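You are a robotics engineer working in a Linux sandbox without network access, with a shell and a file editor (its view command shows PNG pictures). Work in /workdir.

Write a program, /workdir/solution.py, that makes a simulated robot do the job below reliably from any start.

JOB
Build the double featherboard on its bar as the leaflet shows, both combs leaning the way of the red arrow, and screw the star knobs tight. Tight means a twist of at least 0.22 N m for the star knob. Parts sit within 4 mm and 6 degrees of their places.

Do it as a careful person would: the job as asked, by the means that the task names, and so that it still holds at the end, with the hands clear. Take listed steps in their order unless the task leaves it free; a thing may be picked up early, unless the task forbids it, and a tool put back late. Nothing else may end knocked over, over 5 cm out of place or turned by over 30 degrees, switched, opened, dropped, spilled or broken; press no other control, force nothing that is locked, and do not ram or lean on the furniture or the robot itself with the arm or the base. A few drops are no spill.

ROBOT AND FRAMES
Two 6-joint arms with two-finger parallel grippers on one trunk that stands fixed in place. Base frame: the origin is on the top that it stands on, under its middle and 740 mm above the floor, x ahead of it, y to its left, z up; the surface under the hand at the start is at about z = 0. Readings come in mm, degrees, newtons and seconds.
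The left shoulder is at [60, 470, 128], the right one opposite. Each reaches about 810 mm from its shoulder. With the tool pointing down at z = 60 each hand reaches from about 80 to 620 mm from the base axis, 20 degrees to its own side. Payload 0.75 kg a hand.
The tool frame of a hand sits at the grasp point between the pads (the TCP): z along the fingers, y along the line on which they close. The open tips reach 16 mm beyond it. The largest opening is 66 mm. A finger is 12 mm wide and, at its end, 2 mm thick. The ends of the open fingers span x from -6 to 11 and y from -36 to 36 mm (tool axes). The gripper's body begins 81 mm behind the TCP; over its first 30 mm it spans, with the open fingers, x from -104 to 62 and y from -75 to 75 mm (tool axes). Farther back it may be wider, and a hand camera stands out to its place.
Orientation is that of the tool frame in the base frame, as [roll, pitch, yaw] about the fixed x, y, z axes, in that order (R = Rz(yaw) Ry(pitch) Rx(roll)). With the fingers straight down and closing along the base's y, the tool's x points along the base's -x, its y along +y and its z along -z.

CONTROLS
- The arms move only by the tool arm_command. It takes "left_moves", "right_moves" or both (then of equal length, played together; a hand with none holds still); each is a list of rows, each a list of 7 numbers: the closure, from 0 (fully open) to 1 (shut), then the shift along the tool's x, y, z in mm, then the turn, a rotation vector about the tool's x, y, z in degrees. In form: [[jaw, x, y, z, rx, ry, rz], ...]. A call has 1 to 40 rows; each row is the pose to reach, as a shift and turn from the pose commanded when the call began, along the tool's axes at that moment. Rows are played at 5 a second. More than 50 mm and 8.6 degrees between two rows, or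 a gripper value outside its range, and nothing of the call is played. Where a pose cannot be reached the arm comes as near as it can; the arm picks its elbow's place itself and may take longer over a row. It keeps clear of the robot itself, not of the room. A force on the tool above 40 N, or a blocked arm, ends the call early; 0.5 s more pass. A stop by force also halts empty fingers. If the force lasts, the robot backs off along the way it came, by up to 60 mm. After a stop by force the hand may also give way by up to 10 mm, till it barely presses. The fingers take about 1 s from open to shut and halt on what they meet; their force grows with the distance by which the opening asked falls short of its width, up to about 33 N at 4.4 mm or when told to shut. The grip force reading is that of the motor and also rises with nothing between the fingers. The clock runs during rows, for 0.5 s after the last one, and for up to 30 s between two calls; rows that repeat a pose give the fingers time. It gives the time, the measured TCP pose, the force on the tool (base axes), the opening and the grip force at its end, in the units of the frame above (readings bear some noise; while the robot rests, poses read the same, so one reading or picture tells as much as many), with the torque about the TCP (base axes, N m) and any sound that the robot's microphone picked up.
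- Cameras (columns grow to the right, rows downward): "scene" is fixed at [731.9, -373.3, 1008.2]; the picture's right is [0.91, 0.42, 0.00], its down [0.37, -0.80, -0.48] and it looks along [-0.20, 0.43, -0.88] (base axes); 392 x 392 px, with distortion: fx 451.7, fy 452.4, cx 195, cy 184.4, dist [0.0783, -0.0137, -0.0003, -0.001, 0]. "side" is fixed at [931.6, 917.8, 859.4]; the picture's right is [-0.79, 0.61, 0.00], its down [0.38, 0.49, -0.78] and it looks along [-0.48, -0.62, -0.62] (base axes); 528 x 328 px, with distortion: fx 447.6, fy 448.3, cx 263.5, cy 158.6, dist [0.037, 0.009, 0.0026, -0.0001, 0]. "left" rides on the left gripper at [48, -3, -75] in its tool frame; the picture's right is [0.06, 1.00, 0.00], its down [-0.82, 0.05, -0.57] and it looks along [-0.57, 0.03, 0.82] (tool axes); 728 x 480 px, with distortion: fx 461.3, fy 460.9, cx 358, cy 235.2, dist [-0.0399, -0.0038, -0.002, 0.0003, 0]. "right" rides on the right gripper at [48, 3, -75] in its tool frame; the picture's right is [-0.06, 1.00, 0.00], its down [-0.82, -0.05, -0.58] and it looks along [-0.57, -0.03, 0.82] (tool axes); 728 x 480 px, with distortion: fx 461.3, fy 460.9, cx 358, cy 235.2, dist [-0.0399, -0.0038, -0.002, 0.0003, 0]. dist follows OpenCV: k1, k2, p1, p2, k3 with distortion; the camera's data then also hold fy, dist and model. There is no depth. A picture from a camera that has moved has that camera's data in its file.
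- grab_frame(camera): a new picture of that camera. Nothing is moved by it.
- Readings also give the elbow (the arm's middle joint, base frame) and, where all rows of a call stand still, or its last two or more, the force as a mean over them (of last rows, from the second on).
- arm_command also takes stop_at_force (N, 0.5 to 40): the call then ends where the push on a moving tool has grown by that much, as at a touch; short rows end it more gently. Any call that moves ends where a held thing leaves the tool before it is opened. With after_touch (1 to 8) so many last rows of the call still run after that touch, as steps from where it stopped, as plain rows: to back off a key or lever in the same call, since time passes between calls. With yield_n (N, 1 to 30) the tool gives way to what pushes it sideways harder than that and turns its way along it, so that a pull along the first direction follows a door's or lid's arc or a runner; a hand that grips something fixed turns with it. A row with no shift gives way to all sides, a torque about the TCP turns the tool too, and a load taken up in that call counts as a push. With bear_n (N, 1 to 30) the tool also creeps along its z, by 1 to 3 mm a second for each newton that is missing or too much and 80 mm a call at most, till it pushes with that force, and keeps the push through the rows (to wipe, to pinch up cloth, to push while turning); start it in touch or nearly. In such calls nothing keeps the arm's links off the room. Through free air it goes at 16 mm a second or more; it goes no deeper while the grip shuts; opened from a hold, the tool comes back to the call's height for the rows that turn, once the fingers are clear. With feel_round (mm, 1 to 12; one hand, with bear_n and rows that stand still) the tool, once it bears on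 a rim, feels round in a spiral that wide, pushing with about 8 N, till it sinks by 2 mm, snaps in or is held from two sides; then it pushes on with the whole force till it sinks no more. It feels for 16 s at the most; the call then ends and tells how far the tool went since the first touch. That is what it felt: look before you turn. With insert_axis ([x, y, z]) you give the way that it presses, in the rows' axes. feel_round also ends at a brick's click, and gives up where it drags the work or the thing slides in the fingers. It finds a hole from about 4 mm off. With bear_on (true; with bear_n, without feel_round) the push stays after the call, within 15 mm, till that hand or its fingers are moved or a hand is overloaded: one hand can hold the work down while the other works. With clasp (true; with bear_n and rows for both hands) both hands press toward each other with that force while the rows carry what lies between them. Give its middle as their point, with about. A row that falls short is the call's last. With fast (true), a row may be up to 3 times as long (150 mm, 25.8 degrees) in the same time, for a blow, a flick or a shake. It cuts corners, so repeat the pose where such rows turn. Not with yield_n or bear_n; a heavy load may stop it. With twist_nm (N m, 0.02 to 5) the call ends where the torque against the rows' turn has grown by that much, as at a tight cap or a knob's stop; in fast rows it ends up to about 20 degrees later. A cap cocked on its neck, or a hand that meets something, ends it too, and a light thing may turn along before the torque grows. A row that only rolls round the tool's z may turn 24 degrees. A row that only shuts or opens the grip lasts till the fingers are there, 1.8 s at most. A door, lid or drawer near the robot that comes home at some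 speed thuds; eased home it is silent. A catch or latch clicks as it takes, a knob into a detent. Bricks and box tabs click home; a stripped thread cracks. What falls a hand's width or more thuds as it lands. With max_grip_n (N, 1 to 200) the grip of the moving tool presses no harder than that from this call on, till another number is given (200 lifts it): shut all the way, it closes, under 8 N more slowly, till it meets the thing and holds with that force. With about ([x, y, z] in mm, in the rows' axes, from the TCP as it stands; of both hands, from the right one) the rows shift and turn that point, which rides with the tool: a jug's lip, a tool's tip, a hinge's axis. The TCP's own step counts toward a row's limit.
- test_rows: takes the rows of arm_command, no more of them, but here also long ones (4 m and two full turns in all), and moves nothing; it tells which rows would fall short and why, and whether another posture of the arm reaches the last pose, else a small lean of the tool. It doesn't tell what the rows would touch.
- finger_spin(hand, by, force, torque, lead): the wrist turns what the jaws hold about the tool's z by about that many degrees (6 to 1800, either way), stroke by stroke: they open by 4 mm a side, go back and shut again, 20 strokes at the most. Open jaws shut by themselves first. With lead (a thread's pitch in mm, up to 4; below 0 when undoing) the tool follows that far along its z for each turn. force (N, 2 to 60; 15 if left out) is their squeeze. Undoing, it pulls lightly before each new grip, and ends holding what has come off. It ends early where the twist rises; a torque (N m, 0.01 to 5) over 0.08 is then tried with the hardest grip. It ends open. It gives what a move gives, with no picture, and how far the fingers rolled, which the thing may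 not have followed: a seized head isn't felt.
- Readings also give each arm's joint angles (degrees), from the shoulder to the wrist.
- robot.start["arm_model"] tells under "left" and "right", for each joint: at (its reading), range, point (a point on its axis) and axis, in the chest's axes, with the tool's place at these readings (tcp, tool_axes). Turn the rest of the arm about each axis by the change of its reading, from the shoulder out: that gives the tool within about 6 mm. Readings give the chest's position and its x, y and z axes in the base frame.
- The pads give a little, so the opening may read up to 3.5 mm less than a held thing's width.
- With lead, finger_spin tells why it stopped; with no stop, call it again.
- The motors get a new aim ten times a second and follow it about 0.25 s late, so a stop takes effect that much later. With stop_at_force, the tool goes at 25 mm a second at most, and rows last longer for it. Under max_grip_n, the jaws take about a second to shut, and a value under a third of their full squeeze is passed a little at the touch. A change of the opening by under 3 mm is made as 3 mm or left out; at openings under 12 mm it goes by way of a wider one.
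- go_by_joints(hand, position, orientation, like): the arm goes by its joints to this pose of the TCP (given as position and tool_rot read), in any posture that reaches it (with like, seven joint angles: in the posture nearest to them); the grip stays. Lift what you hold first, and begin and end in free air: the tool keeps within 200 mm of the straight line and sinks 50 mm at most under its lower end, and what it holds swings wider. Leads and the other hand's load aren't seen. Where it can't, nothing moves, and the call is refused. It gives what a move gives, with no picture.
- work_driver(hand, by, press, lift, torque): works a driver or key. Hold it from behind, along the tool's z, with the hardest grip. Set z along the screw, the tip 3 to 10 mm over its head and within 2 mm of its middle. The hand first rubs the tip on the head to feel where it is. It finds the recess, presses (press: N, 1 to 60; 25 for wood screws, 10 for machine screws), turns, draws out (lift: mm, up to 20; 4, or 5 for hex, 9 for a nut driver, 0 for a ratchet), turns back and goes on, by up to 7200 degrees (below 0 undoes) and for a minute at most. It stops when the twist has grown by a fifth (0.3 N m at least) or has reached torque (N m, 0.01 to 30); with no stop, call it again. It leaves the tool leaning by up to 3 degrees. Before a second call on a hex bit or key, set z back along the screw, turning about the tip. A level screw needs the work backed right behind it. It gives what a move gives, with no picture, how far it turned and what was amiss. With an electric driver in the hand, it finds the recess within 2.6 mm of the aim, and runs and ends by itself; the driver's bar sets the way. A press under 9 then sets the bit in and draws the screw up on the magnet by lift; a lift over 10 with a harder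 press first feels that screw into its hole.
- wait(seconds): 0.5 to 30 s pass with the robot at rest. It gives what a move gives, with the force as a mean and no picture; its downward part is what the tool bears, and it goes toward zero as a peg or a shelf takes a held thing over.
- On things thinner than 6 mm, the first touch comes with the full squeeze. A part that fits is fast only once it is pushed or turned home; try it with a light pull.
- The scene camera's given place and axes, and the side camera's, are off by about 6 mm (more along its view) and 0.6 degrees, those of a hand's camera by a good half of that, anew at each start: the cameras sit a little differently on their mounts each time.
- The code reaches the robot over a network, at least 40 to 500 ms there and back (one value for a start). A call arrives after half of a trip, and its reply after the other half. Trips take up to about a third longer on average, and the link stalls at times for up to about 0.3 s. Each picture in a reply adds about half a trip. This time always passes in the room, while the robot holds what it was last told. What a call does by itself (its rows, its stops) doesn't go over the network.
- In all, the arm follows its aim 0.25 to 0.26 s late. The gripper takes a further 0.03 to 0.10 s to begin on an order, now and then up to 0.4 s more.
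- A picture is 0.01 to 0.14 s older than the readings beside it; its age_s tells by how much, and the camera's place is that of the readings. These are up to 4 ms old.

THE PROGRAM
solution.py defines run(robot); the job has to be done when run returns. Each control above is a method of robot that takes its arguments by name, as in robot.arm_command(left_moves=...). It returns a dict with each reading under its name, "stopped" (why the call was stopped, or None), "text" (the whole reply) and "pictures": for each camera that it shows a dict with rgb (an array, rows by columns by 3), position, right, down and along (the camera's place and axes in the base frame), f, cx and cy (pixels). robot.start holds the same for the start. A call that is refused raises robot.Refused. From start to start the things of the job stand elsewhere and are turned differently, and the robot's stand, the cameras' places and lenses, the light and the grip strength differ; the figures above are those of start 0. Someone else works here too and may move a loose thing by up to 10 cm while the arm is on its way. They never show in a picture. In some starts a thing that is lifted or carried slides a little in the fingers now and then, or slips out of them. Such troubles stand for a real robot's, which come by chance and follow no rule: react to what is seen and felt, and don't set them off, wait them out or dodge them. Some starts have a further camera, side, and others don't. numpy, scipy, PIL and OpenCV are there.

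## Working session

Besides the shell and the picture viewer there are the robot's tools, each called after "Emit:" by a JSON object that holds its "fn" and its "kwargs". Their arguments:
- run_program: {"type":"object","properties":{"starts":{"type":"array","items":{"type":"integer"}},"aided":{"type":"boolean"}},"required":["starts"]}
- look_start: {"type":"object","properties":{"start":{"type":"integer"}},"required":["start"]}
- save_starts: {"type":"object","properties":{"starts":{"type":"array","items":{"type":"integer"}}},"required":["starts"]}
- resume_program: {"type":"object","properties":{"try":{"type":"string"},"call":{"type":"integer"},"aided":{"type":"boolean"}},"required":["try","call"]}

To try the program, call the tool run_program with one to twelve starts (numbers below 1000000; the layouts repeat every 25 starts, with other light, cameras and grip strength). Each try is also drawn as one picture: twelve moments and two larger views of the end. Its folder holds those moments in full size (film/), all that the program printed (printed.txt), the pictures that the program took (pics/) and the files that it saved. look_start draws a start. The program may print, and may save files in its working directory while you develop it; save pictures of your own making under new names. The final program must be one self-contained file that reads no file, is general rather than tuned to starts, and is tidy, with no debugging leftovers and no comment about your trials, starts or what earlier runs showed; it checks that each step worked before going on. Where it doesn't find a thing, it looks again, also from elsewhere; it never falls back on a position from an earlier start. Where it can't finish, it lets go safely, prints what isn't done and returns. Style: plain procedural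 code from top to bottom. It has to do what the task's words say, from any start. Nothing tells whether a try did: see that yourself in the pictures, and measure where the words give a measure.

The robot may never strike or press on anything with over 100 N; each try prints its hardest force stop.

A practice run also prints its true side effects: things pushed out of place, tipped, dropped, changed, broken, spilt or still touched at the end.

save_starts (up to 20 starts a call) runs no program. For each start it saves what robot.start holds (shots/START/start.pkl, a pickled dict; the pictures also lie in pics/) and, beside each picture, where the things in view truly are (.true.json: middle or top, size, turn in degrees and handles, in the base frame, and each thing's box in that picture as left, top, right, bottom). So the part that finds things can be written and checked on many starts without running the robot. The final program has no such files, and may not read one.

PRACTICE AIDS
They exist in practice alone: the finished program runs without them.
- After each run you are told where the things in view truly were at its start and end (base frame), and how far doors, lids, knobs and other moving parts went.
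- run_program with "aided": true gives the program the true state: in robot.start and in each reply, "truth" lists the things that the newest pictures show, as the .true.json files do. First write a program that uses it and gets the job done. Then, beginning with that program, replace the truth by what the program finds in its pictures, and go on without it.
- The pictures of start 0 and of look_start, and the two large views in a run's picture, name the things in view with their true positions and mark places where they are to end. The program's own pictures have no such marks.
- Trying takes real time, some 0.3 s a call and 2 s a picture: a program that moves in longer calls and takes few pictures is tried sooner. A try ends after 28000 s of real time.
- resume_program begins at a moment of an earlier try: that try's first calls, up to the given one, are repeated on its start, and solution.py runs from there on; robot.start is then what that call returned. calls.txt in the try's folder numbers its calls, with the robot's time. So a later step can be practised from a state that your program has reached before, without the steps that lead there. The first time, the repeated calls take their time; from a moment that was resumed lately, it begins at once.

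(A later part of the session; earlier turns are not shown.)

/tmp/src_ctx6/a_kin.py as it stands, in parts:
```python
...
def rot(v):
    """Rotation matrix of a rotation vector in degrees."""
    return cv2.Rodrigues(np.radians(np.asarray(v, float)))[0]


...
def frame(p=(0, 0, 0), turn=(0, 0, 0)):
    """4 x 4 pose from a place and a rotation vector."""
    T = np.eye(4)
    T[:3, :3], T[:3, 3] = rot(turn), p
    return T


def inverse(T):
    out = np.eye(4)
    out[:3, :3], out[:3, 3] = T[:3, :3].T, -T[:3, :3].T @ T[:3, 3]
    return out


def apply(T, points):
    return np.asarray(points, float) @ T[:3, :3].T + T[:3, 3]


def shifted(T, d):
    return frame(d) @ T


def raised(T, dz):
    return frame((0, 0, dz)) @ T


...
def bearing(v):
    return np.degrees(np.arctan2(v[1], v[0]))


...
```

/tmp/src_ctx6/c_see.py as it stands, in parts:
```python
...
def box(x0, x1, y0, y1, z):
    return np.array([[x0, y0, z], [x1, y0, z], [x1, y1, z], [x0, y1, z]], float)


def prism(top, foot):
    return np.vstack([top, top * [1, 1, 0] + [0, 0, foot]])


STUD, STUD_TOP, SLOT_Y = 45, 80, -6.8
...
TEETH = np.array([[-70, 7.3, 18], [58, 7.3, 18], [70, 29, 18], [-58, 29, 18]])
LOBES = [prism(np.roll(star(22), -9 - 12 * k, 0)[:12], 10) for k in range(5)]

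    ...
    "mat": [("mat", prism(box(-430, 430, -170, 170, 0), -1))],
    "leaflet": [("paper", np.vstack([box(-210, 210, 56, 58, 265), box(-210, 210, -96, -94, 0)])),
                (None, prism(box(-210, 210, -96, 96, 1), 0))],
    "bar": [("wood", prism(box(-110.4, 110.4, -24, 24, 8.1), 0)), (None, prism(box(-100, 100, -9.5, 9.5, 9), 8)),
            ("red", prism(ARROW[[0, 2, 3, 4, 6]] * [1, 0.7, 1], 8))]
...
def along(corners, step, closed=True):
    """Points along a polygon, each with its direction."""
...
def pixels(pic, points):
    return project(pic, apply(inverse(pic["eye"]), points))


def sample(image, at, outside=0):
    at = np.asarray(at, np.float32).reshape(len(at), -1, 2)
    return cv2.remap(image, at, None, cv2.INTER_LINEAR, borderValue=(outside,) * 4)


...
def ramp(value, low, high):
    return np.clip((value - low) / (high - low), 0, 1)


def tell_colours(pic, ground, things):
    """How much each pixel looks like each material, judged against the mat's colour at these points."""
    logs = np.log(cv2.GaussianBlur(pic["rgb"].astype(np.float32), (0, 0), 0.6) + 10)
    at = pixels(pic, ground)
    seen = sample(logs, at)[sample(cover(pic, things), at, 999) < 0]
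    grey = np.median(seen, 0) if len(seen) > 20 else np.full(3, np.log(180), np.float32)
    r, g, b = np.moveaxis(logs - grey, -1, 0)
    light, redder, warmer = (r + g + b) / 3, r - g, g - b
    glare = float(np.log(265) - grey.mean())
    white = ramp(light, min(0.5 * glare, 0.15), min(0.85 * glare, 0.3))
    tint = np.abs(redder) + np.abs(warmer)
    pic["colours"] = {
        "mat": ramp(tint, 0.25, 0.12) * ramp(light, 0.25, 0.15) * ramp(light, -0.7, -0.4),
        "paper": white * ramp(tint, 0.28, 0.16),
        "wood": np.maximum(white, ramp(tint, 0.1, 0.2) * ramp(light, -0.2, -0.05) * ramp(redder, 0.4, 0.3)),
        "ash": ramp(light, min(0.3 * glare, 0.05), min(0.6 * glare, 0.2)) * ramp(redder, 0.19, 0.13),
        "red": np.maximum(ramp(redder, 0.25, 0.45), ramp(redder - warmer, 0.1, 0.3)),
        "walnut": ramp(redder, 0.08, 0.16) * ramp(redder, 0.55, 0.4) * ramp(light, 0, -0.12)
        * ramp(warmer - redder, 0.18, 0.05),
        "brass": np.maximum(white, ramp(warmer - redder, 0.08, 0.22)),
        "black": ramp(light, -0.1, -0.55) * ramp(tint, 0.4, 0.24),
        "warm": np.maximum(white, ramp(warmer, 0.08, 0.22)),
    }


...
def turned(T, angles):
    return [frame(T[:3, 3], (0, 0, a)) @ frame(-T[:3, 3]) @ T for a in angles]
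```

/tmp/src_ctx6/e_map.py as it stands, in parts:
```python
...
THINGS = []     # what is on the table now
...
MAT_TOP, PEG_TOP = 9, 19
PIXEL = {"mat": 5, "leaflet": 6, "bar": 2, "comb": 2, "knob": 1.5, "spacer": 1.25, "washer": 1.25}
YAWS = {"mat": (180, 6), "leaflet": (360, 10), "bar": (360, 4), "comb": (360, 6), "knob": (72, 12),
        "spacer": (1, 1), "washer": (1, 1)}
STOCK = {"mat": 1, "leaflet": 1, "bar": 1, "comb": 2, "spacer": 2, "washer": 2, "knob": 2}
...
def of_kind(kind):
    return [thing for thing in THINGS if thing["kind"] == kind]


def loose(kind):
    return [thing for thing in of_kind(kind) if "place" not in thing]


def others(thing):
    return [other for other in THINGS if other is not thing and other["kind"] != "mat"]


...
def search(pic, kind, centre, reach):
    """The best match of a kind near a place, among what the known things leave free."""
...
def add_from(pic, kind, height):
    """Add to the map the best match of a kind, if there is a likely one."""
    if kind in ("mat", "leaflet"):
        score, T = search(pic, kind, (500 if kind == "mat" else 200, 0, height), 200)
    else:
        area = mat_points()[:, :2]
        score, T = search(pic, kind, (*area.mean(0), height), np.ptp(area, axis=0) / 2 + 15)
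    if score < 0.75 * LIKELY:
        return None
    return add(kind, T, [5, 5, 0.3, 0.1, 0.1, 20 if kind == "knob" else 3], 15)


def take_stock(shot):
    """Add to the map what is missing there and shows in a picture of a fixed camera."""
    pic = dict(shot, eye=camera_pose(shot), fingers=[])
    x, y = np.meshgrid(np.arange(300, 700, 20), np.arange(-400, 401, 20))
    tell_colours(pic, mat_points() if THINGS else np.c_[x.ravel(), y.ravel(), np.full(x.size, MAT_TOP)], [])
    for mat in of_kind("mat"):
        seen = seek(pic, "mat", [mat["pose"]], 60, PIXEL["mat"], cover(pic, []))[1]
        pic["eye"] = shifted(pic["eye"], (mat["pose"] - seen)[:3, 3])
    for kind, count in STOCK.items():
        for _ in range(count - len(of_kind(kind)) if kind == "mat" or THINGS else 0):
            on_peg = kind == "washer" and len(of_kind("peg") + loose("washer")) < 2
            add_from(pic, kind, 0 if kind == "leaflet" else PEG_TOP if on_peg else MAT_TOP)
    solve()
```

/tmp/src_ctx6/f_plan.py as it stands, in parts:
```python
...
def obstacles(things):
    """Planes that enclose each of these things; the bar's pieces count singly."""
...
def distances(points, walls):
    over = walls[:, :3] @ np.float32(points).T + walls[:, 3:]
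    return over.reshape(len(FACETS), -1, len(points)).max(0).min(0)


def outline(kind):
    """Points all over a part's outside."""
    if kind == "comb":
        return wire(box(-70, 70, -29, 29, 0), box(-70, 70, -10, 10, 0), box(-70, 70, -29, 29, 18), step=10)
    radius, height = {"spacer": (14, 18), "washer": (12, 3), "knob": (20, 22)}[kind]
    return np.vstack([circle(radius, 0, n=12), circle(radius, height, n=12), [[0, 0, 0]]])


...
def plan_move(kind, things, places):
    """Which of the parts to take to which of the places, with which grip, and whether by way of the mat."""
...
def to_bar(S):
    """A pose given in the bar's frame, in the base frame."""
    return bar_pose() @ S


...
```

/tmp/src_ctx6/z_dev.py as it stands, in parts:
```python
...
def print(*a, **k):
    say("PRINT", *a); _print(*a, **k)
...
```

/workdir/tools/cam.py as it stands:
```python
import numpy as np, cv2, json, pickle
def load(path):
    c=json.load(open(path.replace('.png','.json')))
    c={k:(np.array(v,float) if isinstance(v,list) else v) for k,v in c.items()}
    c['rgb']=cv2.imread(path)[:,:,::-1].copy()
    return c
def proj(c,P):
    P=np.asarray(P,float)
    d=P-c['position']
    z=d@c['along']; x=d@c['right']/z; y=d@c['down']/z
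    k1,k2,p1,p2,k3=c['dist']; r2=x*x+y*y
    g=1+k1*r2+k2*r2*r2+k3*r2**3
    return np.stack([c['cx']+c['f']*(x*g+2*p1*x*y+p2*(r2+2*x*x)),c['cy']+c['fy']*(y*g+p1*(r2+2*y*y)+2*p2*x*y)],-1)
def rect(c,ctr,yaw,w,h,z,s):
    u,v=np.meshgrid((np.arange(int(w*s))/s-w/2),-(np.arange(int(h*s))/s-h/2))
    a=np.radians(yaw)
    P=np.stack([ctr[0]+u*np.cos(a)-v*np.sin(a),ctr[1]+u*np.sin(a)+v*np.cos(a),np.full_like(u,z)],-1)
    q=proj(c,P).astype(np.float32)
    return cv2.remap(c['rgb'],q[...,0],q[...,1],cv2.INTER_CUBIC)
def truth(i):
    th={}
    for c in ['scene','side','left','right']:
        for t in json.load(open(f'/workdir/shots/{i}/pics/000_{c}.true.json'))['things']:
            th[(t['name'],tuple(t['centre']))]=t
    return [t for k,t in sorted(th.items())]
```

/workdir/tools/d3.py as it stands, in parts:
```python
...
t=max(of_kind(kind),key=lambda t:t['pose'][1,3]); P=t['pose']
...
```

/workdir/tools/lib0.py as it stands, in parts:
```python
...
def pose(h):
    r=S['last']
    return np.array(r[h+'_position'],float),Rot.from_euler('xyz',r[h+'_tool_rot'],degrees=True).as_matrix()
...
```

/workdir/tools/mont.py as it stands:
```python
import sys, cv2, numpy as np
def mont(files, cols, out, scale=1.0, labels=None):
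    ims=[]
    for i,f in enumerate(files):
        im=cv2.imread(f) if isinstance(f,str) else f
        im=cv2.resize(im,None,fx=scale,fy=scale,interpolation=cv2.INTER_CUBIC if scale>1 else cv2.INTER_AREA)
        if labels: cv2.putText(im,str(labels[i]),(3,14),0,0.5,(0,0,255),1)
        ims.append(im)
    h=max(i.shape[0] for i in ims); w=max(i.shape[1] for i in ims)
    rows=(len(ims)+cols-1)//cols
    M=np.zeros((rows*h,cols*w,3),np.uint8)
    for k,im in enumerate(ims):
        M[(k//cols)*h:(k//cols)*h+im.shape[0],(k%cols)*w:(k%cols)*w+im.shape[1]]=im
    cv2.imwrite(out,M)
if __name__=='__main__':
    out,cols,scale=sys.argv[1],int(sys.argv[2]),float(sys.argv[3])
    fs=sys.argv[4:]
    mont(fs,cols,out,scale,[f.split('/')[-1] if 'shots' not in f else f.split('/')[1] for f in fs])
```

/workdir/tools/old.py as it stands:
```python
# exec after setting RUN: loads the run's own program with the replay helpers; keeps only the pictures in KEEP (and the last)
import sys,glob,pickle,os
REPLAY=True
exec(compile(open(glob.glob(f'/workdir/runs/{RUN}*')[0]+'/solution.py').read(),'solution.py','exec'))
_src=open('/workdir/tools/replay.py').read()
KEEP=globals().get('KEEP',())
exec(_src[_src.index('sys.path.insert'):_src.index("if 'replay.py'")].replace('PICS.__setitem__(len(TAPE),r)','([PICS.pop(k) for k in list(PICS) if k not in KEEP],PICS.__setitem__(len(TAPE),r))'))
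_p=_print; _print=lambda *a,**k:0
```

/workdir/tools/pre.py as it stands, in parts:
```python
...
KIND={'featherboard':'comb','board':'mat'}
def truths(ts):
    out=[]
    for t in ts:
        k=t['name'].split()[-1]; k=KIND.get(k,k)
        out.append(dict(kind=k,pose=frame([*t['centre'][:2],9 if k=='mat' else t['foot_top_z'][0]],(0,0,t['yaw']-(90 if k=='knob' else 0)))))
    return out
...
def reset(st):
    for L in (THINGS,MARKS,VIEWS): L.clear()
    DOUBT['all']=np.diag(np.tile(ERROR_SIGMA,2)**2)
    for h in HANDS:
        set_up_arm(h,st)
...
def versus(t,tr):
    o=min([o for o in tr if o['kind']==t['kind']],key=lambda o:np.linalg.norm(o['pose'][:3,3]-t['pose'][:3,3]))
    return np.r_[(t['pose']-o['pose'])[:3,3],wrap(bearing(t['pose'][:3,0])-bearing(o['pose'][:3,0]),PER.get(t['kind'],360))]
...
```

```bash
cd /workdir; cat tools/d2.py; echo ----; cat tools/d3.py; python3 - <<'E'
import re
p='/workdir/src/c_see.py'; s=open(p).read()
s=s.replace('''LOBES = [''','''SHEET = np.array([[-210.0, -95, 0], [210, -95, 0], [210, 57, 265], [-210, 57, 265]])
LOBES = [''')
s=s.replace('''    "leaflet": [("paper", np.vstack([box(-210, 210, 56, 58, 265), box(-210, 210, -96, -94, 0)])),
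                (None, prism(box(-210, 210, -96, 96, 1), 0))],
''','''    "leaflet": [(None, SHEET), (None, box(-210, 210, -96, 96, 1))],
''')
s=s.replace('''        "paper": white * ramp(tint, 0.28, 0.16),
''','')
s=s.rstrip('\n')+'''


def seek_leaflet(pic, mat):
    """Best match of the leaflet, standing behind the mat, by the bright rim of its sheet: its score and its pose."""
    blue = np.float32(cv2.morphologyEx(pic["rgb"][..., 2], cv2.MORPH_CLOSE, np.ones((5, 5))))
    edge, T = along(SHEET, 25), frame(mat[:3, 3] * [1, 1, 0] - [300, 0, 0], (0, 0, 90))
    normal = np.cross(SHEET[1] - SHEET[0], SHEET[3] - SHEET[0])
    inward = np.cross(normal / np.linalg.norm(normal), edge[:, 3:])
    for xs, ys, step, angles in ((120, 250, 10, range(-24, 25, 3)), (20, 20, 2.5, range(-4, 5))):
        shifts = np.array([(x, y, 0) for x in np.arange(-xs, xs + 1, step) for y in np.arange(-ys, ys + 1, step)])
        matches = []
        for A in turned(T, angles):
            inner, outer = [sample(blue, pixels(pic, apply(A, edge[:, :3] + by * inward) + shifts[:, None]), np.nan)
                            for by in (step + 2, -step - 2)]
            scores = np.nan_to_num(np.clip((inner - outer) / 25, -1, 1)).mean(1)
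            matches.append((scores.max(), shifted(A, shifts[scores.argmax()])))
        score, T = max(matches, key=lambda match: match[0])
    return score, T
'''
open(p,'w').write(s)
p='/workdir/src/e_map.py'; s=open(p).read()
s=s.replace('''    if kind in ("mat", "leaflet"):
        score, T = search(pic, kind, (500 if kind == "mat" else 200, 0, height), 200)
''','''    if kind == "mat":
        score, T = search(pic, kind, (500, 0, height), 200)
    elif kind == "leaflet":
        score, T = seek_leaflet(pic, of_kind("mat")[0]["pose"])
''')
s=s.replace('0 if kind == "leaflet" else PEG_TOP if on_peg','PEG_TOP if on_peg')
s=s.replace('PIXEL = {"mat": 5, "leaflet": 6, "bar"','PIXEL = {"mat": 5, "bar"')
s=s.replace('''YAWS = {"mat": (180, 6), "leaflet": (360, 10), "bar": (360, 4), "comb": (360, 6), "knob": (72, 12),
        "spacer": (1, 1), "washer": (1, 1)}''','''YAWS = {"mat": (180, 6), "bar": (360, 4), "comb": (360, 6), "knob": (72, 12), "spacer": (1, 1), "washer": (1, 1)}''')
open(p,'w').write(s)
E
cat > /tmp/lf2.py <<'E'
exec(open('/workdir/tools/pre.py').read())
D=pickle.load(open('/tmp/leaf.pkl','rb'))
def job(n):
    d=D[n]; tr=truths(d['all']+[d['truth']]); o=n
    for p in (d['pics'][0][2],d['side']):
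        reset(d['start']); take_stock(dict(p,rgb=cv2.imdecode(p['rgb'],1) if p['rgb'].ndim<3 else p['rgb']))
        e=[versus(t,tr) for t in THINGS if t['kind'] in('bar','comb')]
        l=versus(of_kind('leaflet')[0],tr); o+=' | %d %4.0f %4.0f %3.0f'%(len(THINGS),*(l-np.median(e,0))[:2],l[3])
    return o
from multiprocessing import Pool
R=list(Pool(2).imap(job,list(D)))
for a,b in zip(R[:24],R[24:]): print(a.ljust(56),b)
E
OMP_NUM_THREADS=1 timeout 550 python3 /tmp/lf2.py
```

```text
exec(open('/workdir/tools/pre.py').read())
st=pickle.load(open('shots/0/start.pkl','rb')); reset(st)
def tube(h,q):
    e,w,T=links(h,q); s=ARM[h]['shoulder']; c=s+rot((0,0,q[0]))@rot((0,q[1],0))[:,2]*300
    return s,c,e,w,T
L=frame((185,130,0),(0,0,88)); S=apply(L,np.array([[x,-96+153*t,265*t] for x in np.linspace(-210,210,169) for t in np.linspace(0,1,120)]))
def rep(name,q):
    s,c,e,w,T=tube('left',q); ts=np.linspace(0,1,31)
    d=np.array([np.linalg.norm(S-(s+(c-s)*t),axis=1).min() for t in ts]); d2=np.array([np.linalg.norm(S-(s+(e-s)*t),axis=1).min() for t in ts]); d3=np.array([np.linalg.norm(S-(e+(w-e)*t),axis=1).min() for t in ts])
    k=d.argmin(); p=s+(c-s)*ts[k]; near=S[np.linalg.norm(S-p,axis=1).argmin()]; loc=(rot((0,0,q[0]))@rot((0,q[1],0))).T@(near-s)
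    print(name,q.round(),'tube %.0f@%.2f line %.0f@%.2f fore %.0f@%.2f'%(d.min(),ts[k],d2.min(),ts[d2.argmin()],d3.min(),ts[d3.argmin()]),'nearest in upper frame',loc.round())
for b,a in ((-34.7,60.4),(-40.5,61.1),(-46.5,41.6),(-52.6,27.7),(-60.3,23.7),(-72.5,39.6)):
    rep('probe',np.array([b,a,95-a,0,25,0]))
for name,p,hd,lean in (('spacer',(455,90,48.6),None,25),('comb',(448,60,30),-90,20),('comb',(448,60,30),-90,25),('knobR',(455,0,92),-86,25),('knobR',(455,0,92),-14,25),('knobL',(455,90,92),-80,22)):
    hd=bearing(np.array(p)-ARM['left']['shoulder']) if hd is None else hd
    rep(name,joints_for('left',leaning(p,hd,lean)@frame((0,0,-9))))
print(ARM['left']['bend'],ARM['left']['lengths'],ARM['left']['range'])
----
exec(open('/workdir/tools/pre.py').read())
from cam import truth
i=10
st=pickle.load(open(f'shots/{i}/start.pkl','rb')); reset(st); kind='knob'
for t in truths(truth(i)):
    if t['kind'] in ('mat','bar','leaflet','knob'): THINGS.append(t)
t=max(of_kind(kind),key=lambda t:t['pose'][1,3]); P=t['pose']
B=of_kind('bar')[0]['pose']
THINGS.append(dict(kind='comb',pose=B@frame((0,6.8,45.6)))); THINGS.append(dict(kind='knob',pose=B@frame((-45,0,74))))
for h in ['right']:
 for w in (obstacles(of_kind('bar')),obstacles(of_kind('comb')),obstacles(of_kind('knob')[2:])):
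  for lean in (53,56,58):
    side,A=min([(s,A) for s in (1,-1) for A in turned(P,SPINS[kind])],key=lambda a:-a[0]*a[1][:3,0]@(P[:3,3]-ARM[h]['shoulder']))
    qs=[joints_for_true(h,T) for T in on_mat(A@grip_pose(kind,lean,side))]
    print('    ',h,lean,qs[0].round(1),[round(np.linalg.norm(links(h,q)[1]-ARM[h]['shoulder']),1) for q in qs],np.round([posture_cost(h,q) for q in qs],1),np.array([room(h,q,GRIP[kind][2],w) for q in qs]).round().T.tolist())
031_start10 | 11   -2   -0   0 | 11   -2    3   0        033_start100 | 11    1    3  -1 | 11   -2    2   1
031_start11 | 11   -1   -0   0 | 11   -2    0   0        033_start101 | 11   -1   -2   0 | 11   -2    7  -1
031_start12 | 11    1   -3   0 | 11   -6   -1  -1        033_start102 | 11   -2    2  -1 | 11    1   -1   1
031_start13 | 11   -6   -3   2 | 11   -2    4  -1        033_start103 | 11    2    3  -1 | 11   -3    3   1
031_start14 | 11   -7    6  -1 | 11   -2   -0   0        033_start104 | 11    1  -10   1 | 10   -5   -9   1
031_start15 | 11    3    5   0 | 11   -7   -9   1        033_start105 | 11   -5   -6   0 | 11   -2    1   0
031_start16 | 11    2   -3   1 | 11   -7    5  -1        033_start106 | 11   -6   -4  -1 | 11   50   42  -2
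031_start4 | 11    1    4  -1 | 11   -6    5   1         033_start107 | 11   -6    9  -2 | 11   -8  -10  -1
031_start6 | 11    1   -1   1 | 11    2   -6   0         033_start108 | 11   -0    2   1 | 11   -3   -6   1
031_start7 | 11    1    2   0 | 11   -3   -5  -1         033_start109 | 11    4   -7   1 | 11   -4   -4   0
031_start8 | 11   -1    3   0 | 11   -3   -4   0         033_start110 | 11   -1   -2  -1 | 11    1   -0   0
031_start9 | 11   -6   -8   1 | 11   -2    3   0         033_start111 | 11    0   -2   0 | 11    0    2   0
032_start1 | 11    5    1   0 | 11   -3   -4   1         034_start112 | 11    2    1   0 | 11    2   -4   0
032_start12 | 11    1   -3   0 | 11   -6   -1  -1        034_start113 | 11    1    0   0 | 11  -10    1   0
032_start16 | 11    2   -3   1 | 11   -7    5  -1        034_start114 | 11    3    4  -1 | 11    4   -0   1
032_start17 | 11   -0   -6   0 | 11   -5    1  -1        034_start115 | 11    3   -6   1 | 11    1   -1   0
032_start18 | 11    3   -5   0 | 11    1   -1   0        034_start116 | 11   -3    4   0 | 11   -2   -7   0
032_start19 | 11    1   -4   0 | 11   -1   -1  -1        034_start117 | 11  -15   -4   2 | 11   -2    2   1
032_start20 | 11    6   -2   0 | 11   -2   -0  -1        034_start118 | 11    1   -3   0 | 11   -1   -3   0
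032_start21 | 11    7   -3   0 | 11    2   -2   0        034_start119 | 11    1    2  -1 | 11    0    0   1
032_start22 | 11   -4    2  -1 | 11   -5   -5   1        034_start120 | 11    2    2   0 | 11   -4   -2   0
032_start23 | 11   -2    0   0 | 11    2   -2   0        034_start121 | 11   -2   -6   1 | 11   -1    3   0
032_start24 | 11   -1   -4  -1 | 11   -2    0   0        034_start122 | 11    1    5  -1 | 11   -3   -4  -1
032_start3 | 11   -8    1  -1 | 11   -9   -4   1         034_start123 | 11    1   -2   0 | 11   -5    4   0
```

```bash
cd /workdir; cat > tools/d4.py <<'E'
# planner under displaced parts: d4.py KIND
exec(open('/workdir/tools/pre.py').read())
from cam import truth
LV=[("comb", 9.6,9.6), ("spacer", 27.6,27.6), ("comb", 45.6,45.6), ("washer", 63.6,74.5), ("knob", 66.3,74)]
STEP=int(sys.argv[1]); N=int(sys.argv[2])
def setup(i,k):
    st=pickle.load(open(f'shots/{i}/start.pkl','rb')); reset(st); rng=np.random.default_rng(1000*i+k)
    for t in truths(truth(i)): THINGS.append(t)
    bar=of_kind('bar')[0]['pose']; of_kind('leaflet')[0]['pose']=shifted(of_kind('leaflet')[0]['pose'],[*rng.normal(0,5,2),0])
    for kind,z,zr in LV[:STEP]:
        for x in ((0,) if kind=='comb' else (STUD,-STUD)):
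            L=loose(kind); t=L[rng.integers(len(L))]
            if kind=='washer': THINGS.append(dict(kind='peg',pose=frame((*t['pose'][:2,3],9))))
            t['pose']=bar@frame((x,-SLOT_Y*(kind=='comb'),z)); t['place']=1
    kind,z,zr=LV[STEP]; places=[frame((x,-SLOT_Y*(kind=='comb'),zr)) for x in ((0,) if kind=='comb' else (STUD,-STUD))]
    if len(places)==2:
        L=loose(kind); t=L[rng.integers(2)]; S=places.pop(int(rng.random()<.85)==(t['pose'][1,3]<bar[1,3])); t['pose']=bar@raised(S,z-zr); t['place']=1
    t=loose(kind)[0]; mat=of_kind('mat')[0]['pose']
    while 1:
        a=rng.random()*360; P=shifted(turned(t['pose'],[rng.normal(0,15)])[0],rot((0,0,a))[:,0]*rng.uniform(50,100)); P[2,3]=9
        pts=apply(P,outline(kind))
        if (np.abs(apply(inverse(mat),pts)[:,:2])<[430,170]).all() and distances(pts,obstacles(others(t))).min()>5: break
    t['pose']=P
    return kind,t,places
def job(a):
    kind,t,places=setup(*a); P=t['pose']; gap=distances(apply(P,outline(kind)),obstacles(others(t))).min()
    try:
        for k in range(3):
            p=plan_move(kind,[t],places)
            if p['place'] is not None: return a,k,p['cost'],P[:2,3],gap
            t['pose']=to_bar(p['to'])
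    except RuntimeError: pass
    return a,-1,0,np.r_[P[:2,3],bearing(P[:3,0])].round(),round(gap)
if 'd4.py' in sys.argv[0]:
    from multiprocessing import Pool
    R=list(Pool(2).imap(job,[(i,k) for i in range(25) for k in range(N)]))
    print(LV[STEP][0],'direct',sum(r[1]==0 for r in R),'stop',sum(r[1]>0 for r in R),'fail',sum(r[1]<0 for r in R))
    for r in R:
        if r[1]<0: print(r[0],r[3],r[4])
E
export OMP_NUM_THREADS=1; time timeout 270 python3 tools/d4.py 2 4; time timeout 270 python3 tools/d4.py 4 4
```

```text
comb direct 70 stop 30 fail 0
real	0m13.427s
user	0m25.198s
sys	0m0.292s
multiprocessing.pool.RemoteTraceback: 
"""
Traceback (most recent call last):
  File "/workdir/tools/d4.py", line 26, in job
    kind,t,places=setup(*a); P=t['pose']; gap=distances(apply(P,outline(kind)),obstacles(others(t))).min()
                  ~~~~~^^^^
  File "/workdir/tools/d4.py", line 17, in setup
    L=loose(kind); t=L[rng.integers(2)]; S=places.pop(int(rng.random()<.85)==(t['pose'][1,3]<bar[1,3])); t['pose']=bar@raised(S,z-zr); t['place']=1
                                           ~~~~~~~~~~^^^^^^^^^^^^^^^^^^^^^^^^^^^^^^^^^^^^^^^^^^^^^^^^^^
TypeError: 'numpy.bool' object cannot be interpreted as an integer
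"""

The above exception was the direct cause of the following exception:

Traceback (most recent call last):
  File "/workdir/tools/d4.py", line 36, in <module>
    R=list(Pool(2).imap(job,[(i,k) for i in range(25) for k in range(N)]))
TypeError: 'numpy.bool' object cannot be interpreted as an integer

real	0m0.413s
user	0m0.360s
sys	0m0.063s
```

```bash
cd /workdir; sed -i 's/places.pop(int(rng.random()<.85)==(t\[.pose.\]\[1,3\]<bar\[1,3\]))/places.pop(int((rng.random()<.85)==(t["pose"][1,3]<bar[1,3])))/' tools/d4.py; export OMP_NUM_THREADS=1; for s in 2 1 3 4; do timeout 140 python3 tools/d4.py $s 12; done
```

```text
comb direct 218 stop 82 fail 0
spacer direct 292 stop 8 fail 0
washer direct 300 stop 0 fail 0
knob direct 290 stop 2 fail 8
(1, 2) [587.  34.  18.] 38
(8, 6) [695.   7. -88.] 146
(9, 0) [558.   5.  65.] 9
(9, 1) [591.  23.  64.] 42
(10, 4) [682.  17. -12.] 133
(17, 11) [585.  23.  33.] 36
(19, 4) [589.  28.  67.] 40
(19, 10) [569.  37. 111.] 20
```

```bash
cd /workdir; for n in 115 117 121 122 123; do echo == $n; awk '/PLAN spacer/{exit} /PLAN comb/||/ studs /||/FITTED/||/ down /||/  tip/||(/  load/&&++k>1)' runs/034_start$n/log.txt | sed 's/  load \[[^]]*\] \[[^]]*\]//; s/  */ /g' | cut -c1-190; done
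```

```text
== 115
 200.6 #73 PLAN comb right lean 25 cost 4.52 at [ 462.52 -343.09 9.15] to [-0. 6.8 9.6] 
 248.0 #98 1 f0.91 w 57.2 in bar [ -0.39 6.42 110.26] tilt [-0.2 -0.21] truth [500.0, -52.0, 128.0] yaw 90.0 tilt 1 z [118.0, 137.0]
 253.0 #103 1 f0.91 w 57.2 in bar [-0.71 6.84 93.9 ] tilt [-0.42 0.01] truth [500.0, -53.0, 111.0] yaw 90.0 tilt 1 z [102.0, 121.0]
 253.0 #103 tip None 50 f-1.00
 267.5 #112 studs None [ 0.3 -0.5 5.8] [-0.1 0.3 0.6] [-0.3 1.6 0.1] [ 0.9 -0.7 0.1] [ 1. -0.7 0.1] [ 0.6 -0.4 -0.1] [-0.4 -1.9 0.2] [3.5 1.3 4. ]
 274.1 #118 1 f0.92 w 57.0 in bar [ 0.23 6.83 95.88] tilt [-0.58 -0.12] truth [500.0, -52.0, 113.0] yaw 90.0 tilt 1 z [103.0, 124.0]
 274.1 #118 tip None 50 f-1.00
 289.0 #127 studs None [ 1.1 -0.2 6.2] [ 0.3 -0.8 5.6] [-0.1 -1.3 -0. ] [ 0. -1.2 -0.1] [ 0.1 -1.2 -0.1] [ 0.4 -1.1 0.1] [ 0.2 1.1 -0. ] [2.9 1.8 5.6]
 295.8 #133 1 f0.91 w 57.0 in bar [ 2.05 6.33 95.89] tilt [-0.74 -0.34] truth [500.0, -50.0, 113.0] yaw 90.0 tilt 1 z [103.0, 123.0]
 295.8 #133 tip None 50 f-1.00
 310.6 #142 studs None [0. 0.3 3.2] [-0.4 0.6 2.9] [0.2 0. 1.2] [ 0.4 -1.3 0.1] [ 0.6 -0.8 0.1] [ 0.4 -0.1 0.1] [ 0.8 -0.7 0. ] [2.8 2.4 4.8]
 317.3 #148 1 f0.91 w 57.0 in bar [-2.39 6.96 94.44] tilt [-0.63 -0.39] truth [499.0, -55.0, 112.0] yaw 90.0 tilt 1 z [102.0, 122.0]
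 317.3 #148 tip None 50 f-1.00
 325.5 #156 1 f0.91 w 57.0 in bar [-2.34 6.54 74.46] tilt [-0.22 -0. ] truth [500.0, -54.0, 92.0] yaw 90.0 tilt 0 z [83.0, 101.0]
 325.5 #156 studs [-0.05 -0.16 1.68] [-0.9 2.2 4.5] [ 0.6 -1.7 4.6] [ 0. 0. -1.5] [-0.4 -0.3 -5.2] [0.8 0.9 0. ]
 334.6 #158 down [-1.22 -0.32 0.32] [ 0.4 -1. 2. ]
 340.1 #163 FITTED comb [0.44 4.8 9.69] 0.05 truth [500.0, -53.0, 28.0] yaw 90.0 tilt 0 z [19.0, 37.0]
== 117
 203.0 #74 PLAN comb right lean 45 cost 8.41 at [ 459.38 -209.63 9.23] to [0. 6.8 9.6] 
 235.6 #86 PLAN comb right lean 45 cost 8.42 at [ 437.87 -283.28 9.26] to [0. 6.8 9.6] 
 276.9 #109 39 f0.56 w 57.1 in bar [ -8.91 6.21 105.71] tilt [-2.37 0.56] truth [501.0, 45.0, 124.0] yaw 90.0 tilt 5 z [107.0, 140.0]
 282.1 #114 39 f0.56 w 57.1 in bar [10.38 6.34 94.83] tilt [-2.09 -0.18] truth [500.0, 54.0, 111.0] yaw 91.0 tilt 4 z [97.0, 125.0]
 282.1 #114 tip None 50 f-1.00
 297.8 #123 studs None [0.2 0.6 5.3] [ 0.3 -0.5 4.3] [-0.2 -0.4 2.3] [ 0.4 -0.7 2. ] [ 1. -0.6 0.6] [ 1.2 -0.3 0.7] [0.5 0.6 1. ] [1.6 1.8 1.9]
 304.4 #129 1 f0.95 w 57.1 in bar [-2.23 7.07 97.48] tilt [-0.31 -2.06] truth [499.0, 44.0, 114.0] yaw 91.0 tilt 2 z [104.0, 125.0]
 304.4 #129 tip None 50 f-1.00
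 313.7 #138 1 f0.95 w 57.1 in bar [-0.55 6.43 75.49] tilt [-0.34 -0.45] truth [500.0, 46.0, 92.0] yaw 90.0 tilt 1 z [83.0, 102.0]
 313.7 #138 studs [-0.17 0.4 1.52] [-0.6 -1.1 4.2] [-1.3 -1.2 1.2] [-1.2 -1.1 -1.3] [-0.4 -0.5 -2.6] [-0.5 -0.4 -4.1] [0.6 0.3 0.9]
 326.0 #141 down [ 1.42 -0.88 4.76] [-0.5 -3.9 5.8]
 332.4 #146 FITTED comb [0.84 4.68 9.86] 0.03 truth [500.0, 47.0, 28.0] yaw 90.0 tilt 0 z [19.0, 37.0]
== 121
 185.8 #70 PLAN comb left lean 25 cost 4.64 at [460.52 331.65 9.19] to [0. 6.8 9.6] 
 244.7 #97 1 f0.86 w 57.1 in bar [ 0.5 6.04 113.22] tilt [ 0.27 -0.45] truth [499.0, 44.0, 131.0] yaw 90.0 tilt 1 z [121.0, 141.0]
 248.9 #102 1 f0.86 w 57.1 in bar [-0.12 6.83 92.97] tilt [ 0.19 -0.34] truth [498.0, 43.0, 111.0] yaw 90.0 tilt 1 z [101.0, 120.0]
 248.9 #102 tip None 50 f-1.00
 262.5 #111 studs None [-0.5 0.5 7.2] [-0.8 0.5 4.9] [-0.5 0.9 0.1] [-0.8 -1.8 0.1] [-0.9 -1.9 0. ] [-0.1 -0.3 -0.3] [-1.6 -1. -0.3] [ 4.2 -4. 4.9]
 268.6 #117 1 f0.86 w 57.1 in bar [-0.12 6.92 94.47] tilt [ 0.71 -0.33] truth [498.0, 43.0, 112.0] yaw 90.0 tilt 1 z [102.0, 123.0]
 268.6 #117 tip None 50 f-1.00
 282.7 #126 studs None [-0.1 -0.7 8.1] [ 0.2 -1.1 4.2] [-0.4 -1.5 -0. ] [-0.6 -1.5 0.1] [-0.6 -1.4 0.1] [-0.3 -1. -0.4] [-1.7 1.1 -0.2] [ 3.9 -3.8 4.4]
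 288.8 #132 1 f0.86 w 57.1 in bar [ 2.38 5.34 95.84] tilt [ 1.02 -0.42] truth [500.0, 46.0, 114.0] yaw 90.0 tilt 1 z [103.0, 124.0]
 288.8 #132 tip None 50 f-1.00
 296.2 #140 1 f0.86 w 57.1 in bar [ 2.37 7.17 74.98] tilt [0.33 0.07] truth [498.0, 46.0, 93.0] yaw 90.0 tilt 0 z [83.0, 102.0]
 296.2 #140 studs [-0.36 0.04 1.93] [ 0. -0.3 5.7] [ 0. -0.7 3.7] [ 0.4 0. -0.9] [ 0.3 0.3 -4.8] [ 0.8 -0.1 -0.3]
 304.9 #142 down [ 1.63 -1.56 0.04] [ 2.4 -2.5 2.2]
 310.1 #147 FITTED comb [-0.5 4.81 9.78] -0.08 truth [500.0, 45.0, 28.0] yaw 90.0 tilt 0 z [19.0, 37.0]
== 122
 195.7 #72 PLAN comb right lean 5 cost 13.97 at [ 411.96 -269.27 9.12] to [-179.33 -4.38 0.09] stop
 236.6 #95 1 f0.82 w 57.4 in bar [-179.7 -5.52 27.65] tilt [ 0.16 -0.21] truth [511.0, -135.0, 45.0] yaw 0.0 tilt 1 z [35.0, 54.0]
 250.2 #107 PLAN comb right lean 45 cost 8.44 at [ 510.71 -134.86 9.02] to [0. 6.8 9.6] 
 279.2 #126 1 f0.92 w 57.4 in bar [-179.35 -3.22 19.42] tilt [-0.29 0.36] truth [509.0, -134.0, 37.0] yaw -1.0 tilt 0 z [28.0, 47.0]
 297.5 #132 1 f0.93 w 57.4 in bar [ -2.08 5.96 114.26] tilt [ 0.15 -0.87] truth [500.0, 46.0, 132.0] yaw 90.0 tilt 1 z [122.0, 141.0]
 302.5 #137 1 f0.92 w 57.4 in bar [-0.4 6.7 95.06] tilt [-0.21 -0.25] truth [499.0, 48.0, 112.0] yaw 90.0 tilt 0 z [103.0, 122.0]
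 302.5 #137 tip None 50 f-1.00
 317.2 #146 studs None [ 0.4 -0.2 7.2] [-0.3 0.5 1.4] [-0. 1.1 -0. ] [ 1.1 -0.3 0. ] [ 2.3 -0.8 0.1] [ 1.3 0.8 -0.1] [1. 0.6 0.1] [3.3 2.5 4.8]
 323.9 #152 1 f0.93 w 57.4 in bar [-1.13 5.87 96.8 ] tilt [-1.05 -0.54] truth [500.0, 47.0, 114.0] yaw 90.0 tilt 1 z [104.0, 125.0]
 323.9 #152 tip None 50 f-1.00
 336.5 #162 1 f0.91 w 57.4 in bar [-1.55 7.42 66.05] tilt [-0.79 -0.06] truth [499.0, 47.0, 84.0] yaw 90.0 tilt 1 z [74.0, 94.0]
 336.5 #162 studs [-2.91 3.17 1.21] [-0.8 -0.9 5.1] [-1.3 -0.6 -0.8] [-1.2 -0.9 -0.8] [-1.2 -1.1 -0.9] [-1.2 -1.2 -0.9] [ -1.4 -0.2 -13.1] [ 4.2 2.7 -0.8]
 345.2 #164 down [-1.28 -1.07 0.26] [ 0.1 -2.3 2. ]
 350.6 #169 FITTED comb [0.18 5.43 9.75] -0.5 truth [500.0, 46.0, 28.0] yaw 90.0 tilt 0 z [19.0, 37.0]
== 123
 202.3 #74 PLAN comb left lean 30 cost 5.09 at [432.61 243.44 9.19] to [0. 6.8 9.6] 
 260.2 #100 1 f0.93 w 57.2 in bar [ 1.54 5.69 110.06] tilt [ 0.51 -0.16] truth [500.0, 45.0, 128.0] yaw 90.0 tilt 1 z [118.0, 138.0]
 264.8 #105 1 f0.93 w 57.2 in bar [ 0.75 5.97 98.79] tilt [ 0.41 -0.25] truth [499.0, 44.0, 117.0] yaw 90.0 tilt 1 z [107.0, 127.0]
 264.8 #105 tip None 50 f-1.00
 279.2 #114 studs None [-0.5 -0.8 7.1] [ 0.2 -1. 1.7] [-0.2 -1. -0.7] [-0.4 -1. -0.8] [-0.6 -0.4 -0.6] [-2.3 0.5 -0.7] [-2.1 1. -0.7] [ 3. -1.5 4.9]
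 286.1 #120 39 f0.61 w 57.2 in bar [ 0.78 6.6 95.96] tilt [23.31 0.43] truth [499.0, 45.0, 110.0] yaw 90.0 tilt 6 z [94.0, 127.0]
 286.1 #120 tip None 50 f-1.00
 294.4 #127 39 f0.75 w 57.2 in bar [ 0.9 8.72 73.72] tilt [0.11 1.04] truth [498.0, 46.0, 84.0] yaw 91.0 tilt 2 z [74.0, 95.0]
 294.4 #127 studs [-3.36 1.89 -8.29] [-2.6 0. 13.9] [-1.9 -0.6 9.5] [ 0.5 1.4 -5.8] [ 0.3 -2.5 0.1]
 307.1 #130 down [-2.05 -0.4 7.21] [-7.7 8.1 15. ]
 328.1 #140 FITTED comb [0.17 5.94 9.63] 1.3 truth [499.0, 46.0, 28.0] yaw 91.0 tilt 0 z [19.0, 37.0]
```

```bash
cd /workdir; cat > /tmp/cb.py <<'E'
import re,glob,numpy as np,sys,collections
np.set_printoptions(precision=2,suppress=True,linewidth=200)
A=lambda s:np.array(s.replace(',',' ').split(),float)
D=collections.defaultdict(list)
for pre in sys.argv[1:]:
  for f in sorted(glob.glob(f'/workdir/runs/{pre}*/log.txt')):
    n=0; L=[]
    for l in open(f):
        m=re.search(r'map bar .*truth \[(.*?)\]',l)
        if m: bar=A(m[1])
        m=re.search(r'PLAN (\w+) (\w+) lean (\d+)',l)
        if m: kind,hand,lean=m[1],m[2],int(m[3]); L=[]; tries=0
        m=re.search(r'  load .* f(\S+) w .*in bar \[(.*?)\].*truth \[(.*?)\]',l)
        if m and abs(A(m[2])[0])<60 and abs(A(m[2])[1])<20 and float(m[1])>.8: L.append((A(m[2]),A(m[3])))
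        if '  studs' in l: tries+=1
        m=re.search(r' FITTED (\w+) \[(.*?)\].*truth \[(.*?)\]',l)
        if m and L and kind=='comb':
            s=1 if hand=='right' else -1
            held=np.mean([t[1]-e[0] for e,t in L])-bar[1]; fit=A(m[3])[1]-A(m[2])[0]-bar[1]
            D[pre,A(m[2])[2]>20].append((s,lean,tries,s*held,s*fit,s*L[-1][0][0]))
for k,v in D.items():
    v=np.array(v); print(k,len(v),'tries',v[:,2].astype(int),'held-bar %.2f±%.2f fit-bar %.2f±%.2f  enter %.2f±%.2f'%(v[:,3].mean(),v[:,3].std(),v[:,4].mean(),v[:,4].std(),v[:,5].mean(),v[:,5].std()))
v=np.vstack([v for k,v in D.items() if not k[1]])
for s in (1,-1):
    for lo,hi in ((0,20),(21,32),(33,60)):
        w=v[(v[:,0]==s)&(v[:,1]>=lo)&(v[:,1]<=hi)]
        if len(w): print(s,lo,hi,len(w),w[:,2:].mean(0),w[:,2:].std(0))
E
python3 /tmp/cb.py 031 032 033 034; grep -h "look [lr]" runs/034_start121/log.txt | sed -n 20,34p | cut -c1-200
```

```text
('031', np.False_) 12 tries [1 1 1 1 1 1 1 1 1 1 1 1] held-bar 0.00±0.74 fit-bar -0.29±0.49  enter -0.56±0.72
('031', np.True_) 11 tries [1 1 4 1 1 3 1 1 1 1 1] held-bar 0.48±1.11 fit-bar 0.25±0.57  enter -0.46±0.90
('032', np.False_) 12 tries [1 1 1 1 1 1 1 1 1 1 1 1] held-bar 0.34±0.80 fit-bar -0.33±0.76  enter -0.59±0.94
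('032', np.True_) 12 tries [1 1 1 1 1 1 1 1 1 1 3 2] held-bar 0.76±1.08 fit-bar 0.45±0.86  enter -0.69±0.83
('033', np.False_) 11 tries [3 2 1 3 1 1 1 2 1 1 3] held-bar 0.96±1.27 fit-bar -0.14±0.72  enter -1.43±0.96
('033', np.True_) 12 tries [1 1 1 1 1 1 1 1 1 1 1 1] held-bar 0.85±1.17 fit-bar 0.14±0.84  enter -0.65±1.02
('034', np.False_) 11 tries [1 1 1 4 1 2 1 1 3 2 2] held-bar 1.48±1.09 fit-bar -0.10±1.01  enter -1.12±0.92
('034', np.True_) 11 tries [1 1 1 1 1 1 1 1 2 1 1] held-bar 0.47±1.17 fit-bar -0.00±0.46  enter -0.65±0.86
1 21 32 4 [ 1.75  1.17  0.86 -1.05] [1.3  1.35 0.48 1.18]
1 33 60 8 [ 1.25  1.23  0.96 -1.  ] [0.43 1.55 0.35 0.96]
-1 0 20 13 [ 1.15  0.15 -0.6  -0.68] [0.53 0.84 0.39 0.84]
-1 21 32 18 [ 1.5   0.9  -0.71 -1.08] [0.76 0.79 0.25 1.  ]
-1 33 60 3 [ 1.   -0.57 -0.24 -0.48] [0.   0.36 0.12 0.3 ]
 178.9 #67    look r co f0.99 u0 | ba f0.88 u1 | kn f0.95 u1 | wa f0.95 u0
 185.8 #70    look r ba f0.90 u5 | kn f0.90 u5
 214.0 #76    look l co f0.96 u1 | ba f0.81 u1
 229.7 #91    look l ba f0.81 u3 | kn f0.95 u7
 244.7 #97    look l 
 248.9 #102    look l 
 268.6 #117    look l 
 288.8 #132    look l 
 296.2 #140    look l 
 310.1 #147    look l co* c+ f0.96 u3 | co f0.98 u1 | ba f0.89 u2 | sp f0.96 u1 | wa f0.50 c+ f0.50 X
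 320.1 #150    look l sp f0.90 u3 | wa f0.95 u3
 336.4 #165    look l 
 344.3 #169    look l co* f0.99 u0 | co f0.98 u1 | ba f0.91 u3 | kn f0.90 u9
 349.0 #174    look l co* f0.98 u0 | ba f0.90 u16 | kn f0.89 u4
 360.3 #184    look l co* f0.98 u6
```

```bash
cd /workdir; cat > /tmp/sh.py <<'E'
import re,glob,numpy as np,sys,collections
A=lambda s:np.array(s.replace(',',' ').split(),float)
D=collections.defaultdict(list)
for pre in sys.argv[1:]:
  for f in sorted(glob.glob(f'/workdir/runs/{pre}*/log.txt')):
    for l in open(f):
        m=re.search(r'PLAN (\w+) (\w+) lean (\d+)',l)
        if m: kind,hand,lean=m[1],m[2],int(m[3])
        m=re.search(r'#(\d+)   load \[(.*?)\] .* f(\S+) w .*tilt \[(.*?)\].*tilt (\d+)',l)
        if m:
            D[kind].append(float(m[3]))
            if float(m[3])<.68 or int(m[5])>3 and int(m[5])<170: print(f.split('/')[-2],'#'+m[1],kind,lean,m[3],A(m[2]).round(1).tolist(),'tilt est %.0f true %s'%(np.linalg.norm(A(m[4])),m[5]))
for k,v in D.items(): print(k,len(v),np.percentile(v,[0,1,5,25,50]).round(2))
E
python3 /tmp/sh.py 033 034 | cut -c1-150; cat tools/grabload.py tools/loadlib.py; ls /tmp/load_*
```

```text
033_start106 #106 comb 25 0.66 [-0.2, 0.3, 0.2, 0.7, 0.1, 0.0] tilt est 1 true 0
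033_start107 #374 washer 30 0.96 [-0.0, -0.0, 0.0, -0.2, 4.0, 0.0] tilt est 4 true 4
033_start110 #146 spacer 30 0.79 [0.5, -0.2, -3.8, -0.4, -2.6, 0.0] tilt est 4 true 4
034_start113 #423 knob 45 0.86 [-0.6, -0.2, 0.3, -0.7, 3.4, 0.6] tilt est 3 true 4
034_start115 #279 comb 40 0.54 [0.4, -0.5, -0.3, -0.8, -1.4, 0.3] tilt est 2 true 4
034_start115 #898 knob 35 0.33 [0.0, 0.0, 0.0, 0.0, 0.0, 0.0] tilt est 1 true 40
034_start115 #902 knob 35 0.27 [0.0, 0.0, 0.0, 0.0, 0.0, 0.0] tilt est 1 true 41
034_start115 #907 knob 35 0.29 [0.0, 0.0, 0.0, 0.0, 0.0, 0.0] tilt est 0 true 41
034_start115 #916 knob 35 0.28 [0.0, 0.0, 0.0, 0.0, 0.0, 0.0] tilt est 1 true 41
034_start117 #109 comb 45 0.56 [-8.1, 0.7, -4.4, 1.0, 2.2, -1.0] tilt est 2 true 5
034_start117 #114 comb 45 0.56 [10.6, -0.3, 1.8, 0.1, 1.8, 0.5] tilt est 2 true 4
034_start122 #743 knob 35 0.93 [-1.0, -0.1, 0.6, -0.9, 5.1, 0.8] tilt est 4 true 5
034_start123 #120 comb 30 0.61 [-0.6, 0.4, 0.6, 0.7, -22.9, -0.3] tilt est 23 true 6
comb 236 [0.54 0.58 0.78 0.85 0.88]
spacer 194 [0.71 0.72 0.73 0.77 0.82]
washer 184 [0.72 0.82 0.87 0.93 0.95]
knob 199 [0.27 0.29 0.76 0.84 0.91]
# grabload.py RUN: in-hand samples of a run -> /tmp/load_RUN.pkl
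import sys
RUN=sys.argv[1]; exec(open('/workdir/tools/old.py').read())
OUT=[]
def bef(robot,h): NOW['prev']=ARM[h]['load']['pose'].copy()
def pk(robot,plan): NOW['grip']=plan['grip']
def aft(pic,robot,h):
    load=ARM[h]['load']
    d={k:v for k,v in pic.items() if k not in('rgb','smooth','colours','view')}
    OUT.append(dict(run=RUN,call=len(TAPE),hand=h,kind=load['kind'],prev=NOW['prev'],pose=load['pose'].copy(),grip=NOW['grip'],tool=true_pose(h,pic['view']['q']),pic=d,
        png=cv2.imencode('.png',pic['rgb'])[1],things=[dict(kind=t['kind'],pose=t['pose'].copy()) for t in THINGS],truth=NOW['truth']))
hook('check_load',bef,aft); hook('pick_up',pk)
try: replay(RUN,int(sys.argv[2]) if len(sys.argv)>2 else 10**6)
except Exception as e: _p('ERR',repr(e))
pickle.dump(OUT,open(f'/tmp/load_{RUN}.pkl','wb')); _p(RUN,len(OUT))
import glob,pickle,sys
for _f in sorted(glob.glob('/workdir/src/[a-w]_*.py')): exec(compile(open(_f).read(),_f,'exec'))
sys.path.insert(0,'/workdir/tools')
from mont import mont
np.set_printoptions(precision=1,suppress=True,linewidth=200)
def samples(pat='*',kind=None):
    for f in sorted(glob.glob(f'/tmp/load_{pat}.pkl')):
        for s in pickle.load(open(f,'rb')):
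            if kind in (None,s['kind']):
                rgb=cv2.imdecode(s['png'],1); s['pic']=dict(s['pic'],rgb=rgb,smooth=cv2.GaussianBlur(rgb.astype(np.float32),(0,0),0.7))
                THINGS[:]=s['things']; s['lean']=round(np.degrees(np.arccos(-s['grip'][2,2])))
                yield s
/tmp/load_031_start10.pkl
/tmp/load_031_start11.pkl
/tmp/load_031_start12.pkl
/tmp/load_031_start13.pkl
/tmp/load_031_start14.pkl
/tmp/load_031_start15.pkl
/tmp/load_031_start16.pkl
/tmp/load_031_start4.pkl
/tmp/load_031_start6.pkl
/tmp/load_031_start7.pkl
/tmp/load_031_start8.pkl
/tmp/load_031_start9.pkl
/tmp/load_032_start20.pkl
/tmp/load_032_start22.pkl
/tmp/load_032_start24.pkl
/tmp/load_033_start102.pkl
/tmp/load_033_start105.pkl
/tmp/load_033_start107.pkl
/tmp/load_033_start108.pkl
/tmp/load_033_start109.pkl
/tmp/load_033_start110.pkl
/tmp/load_033_start111.pkl
```

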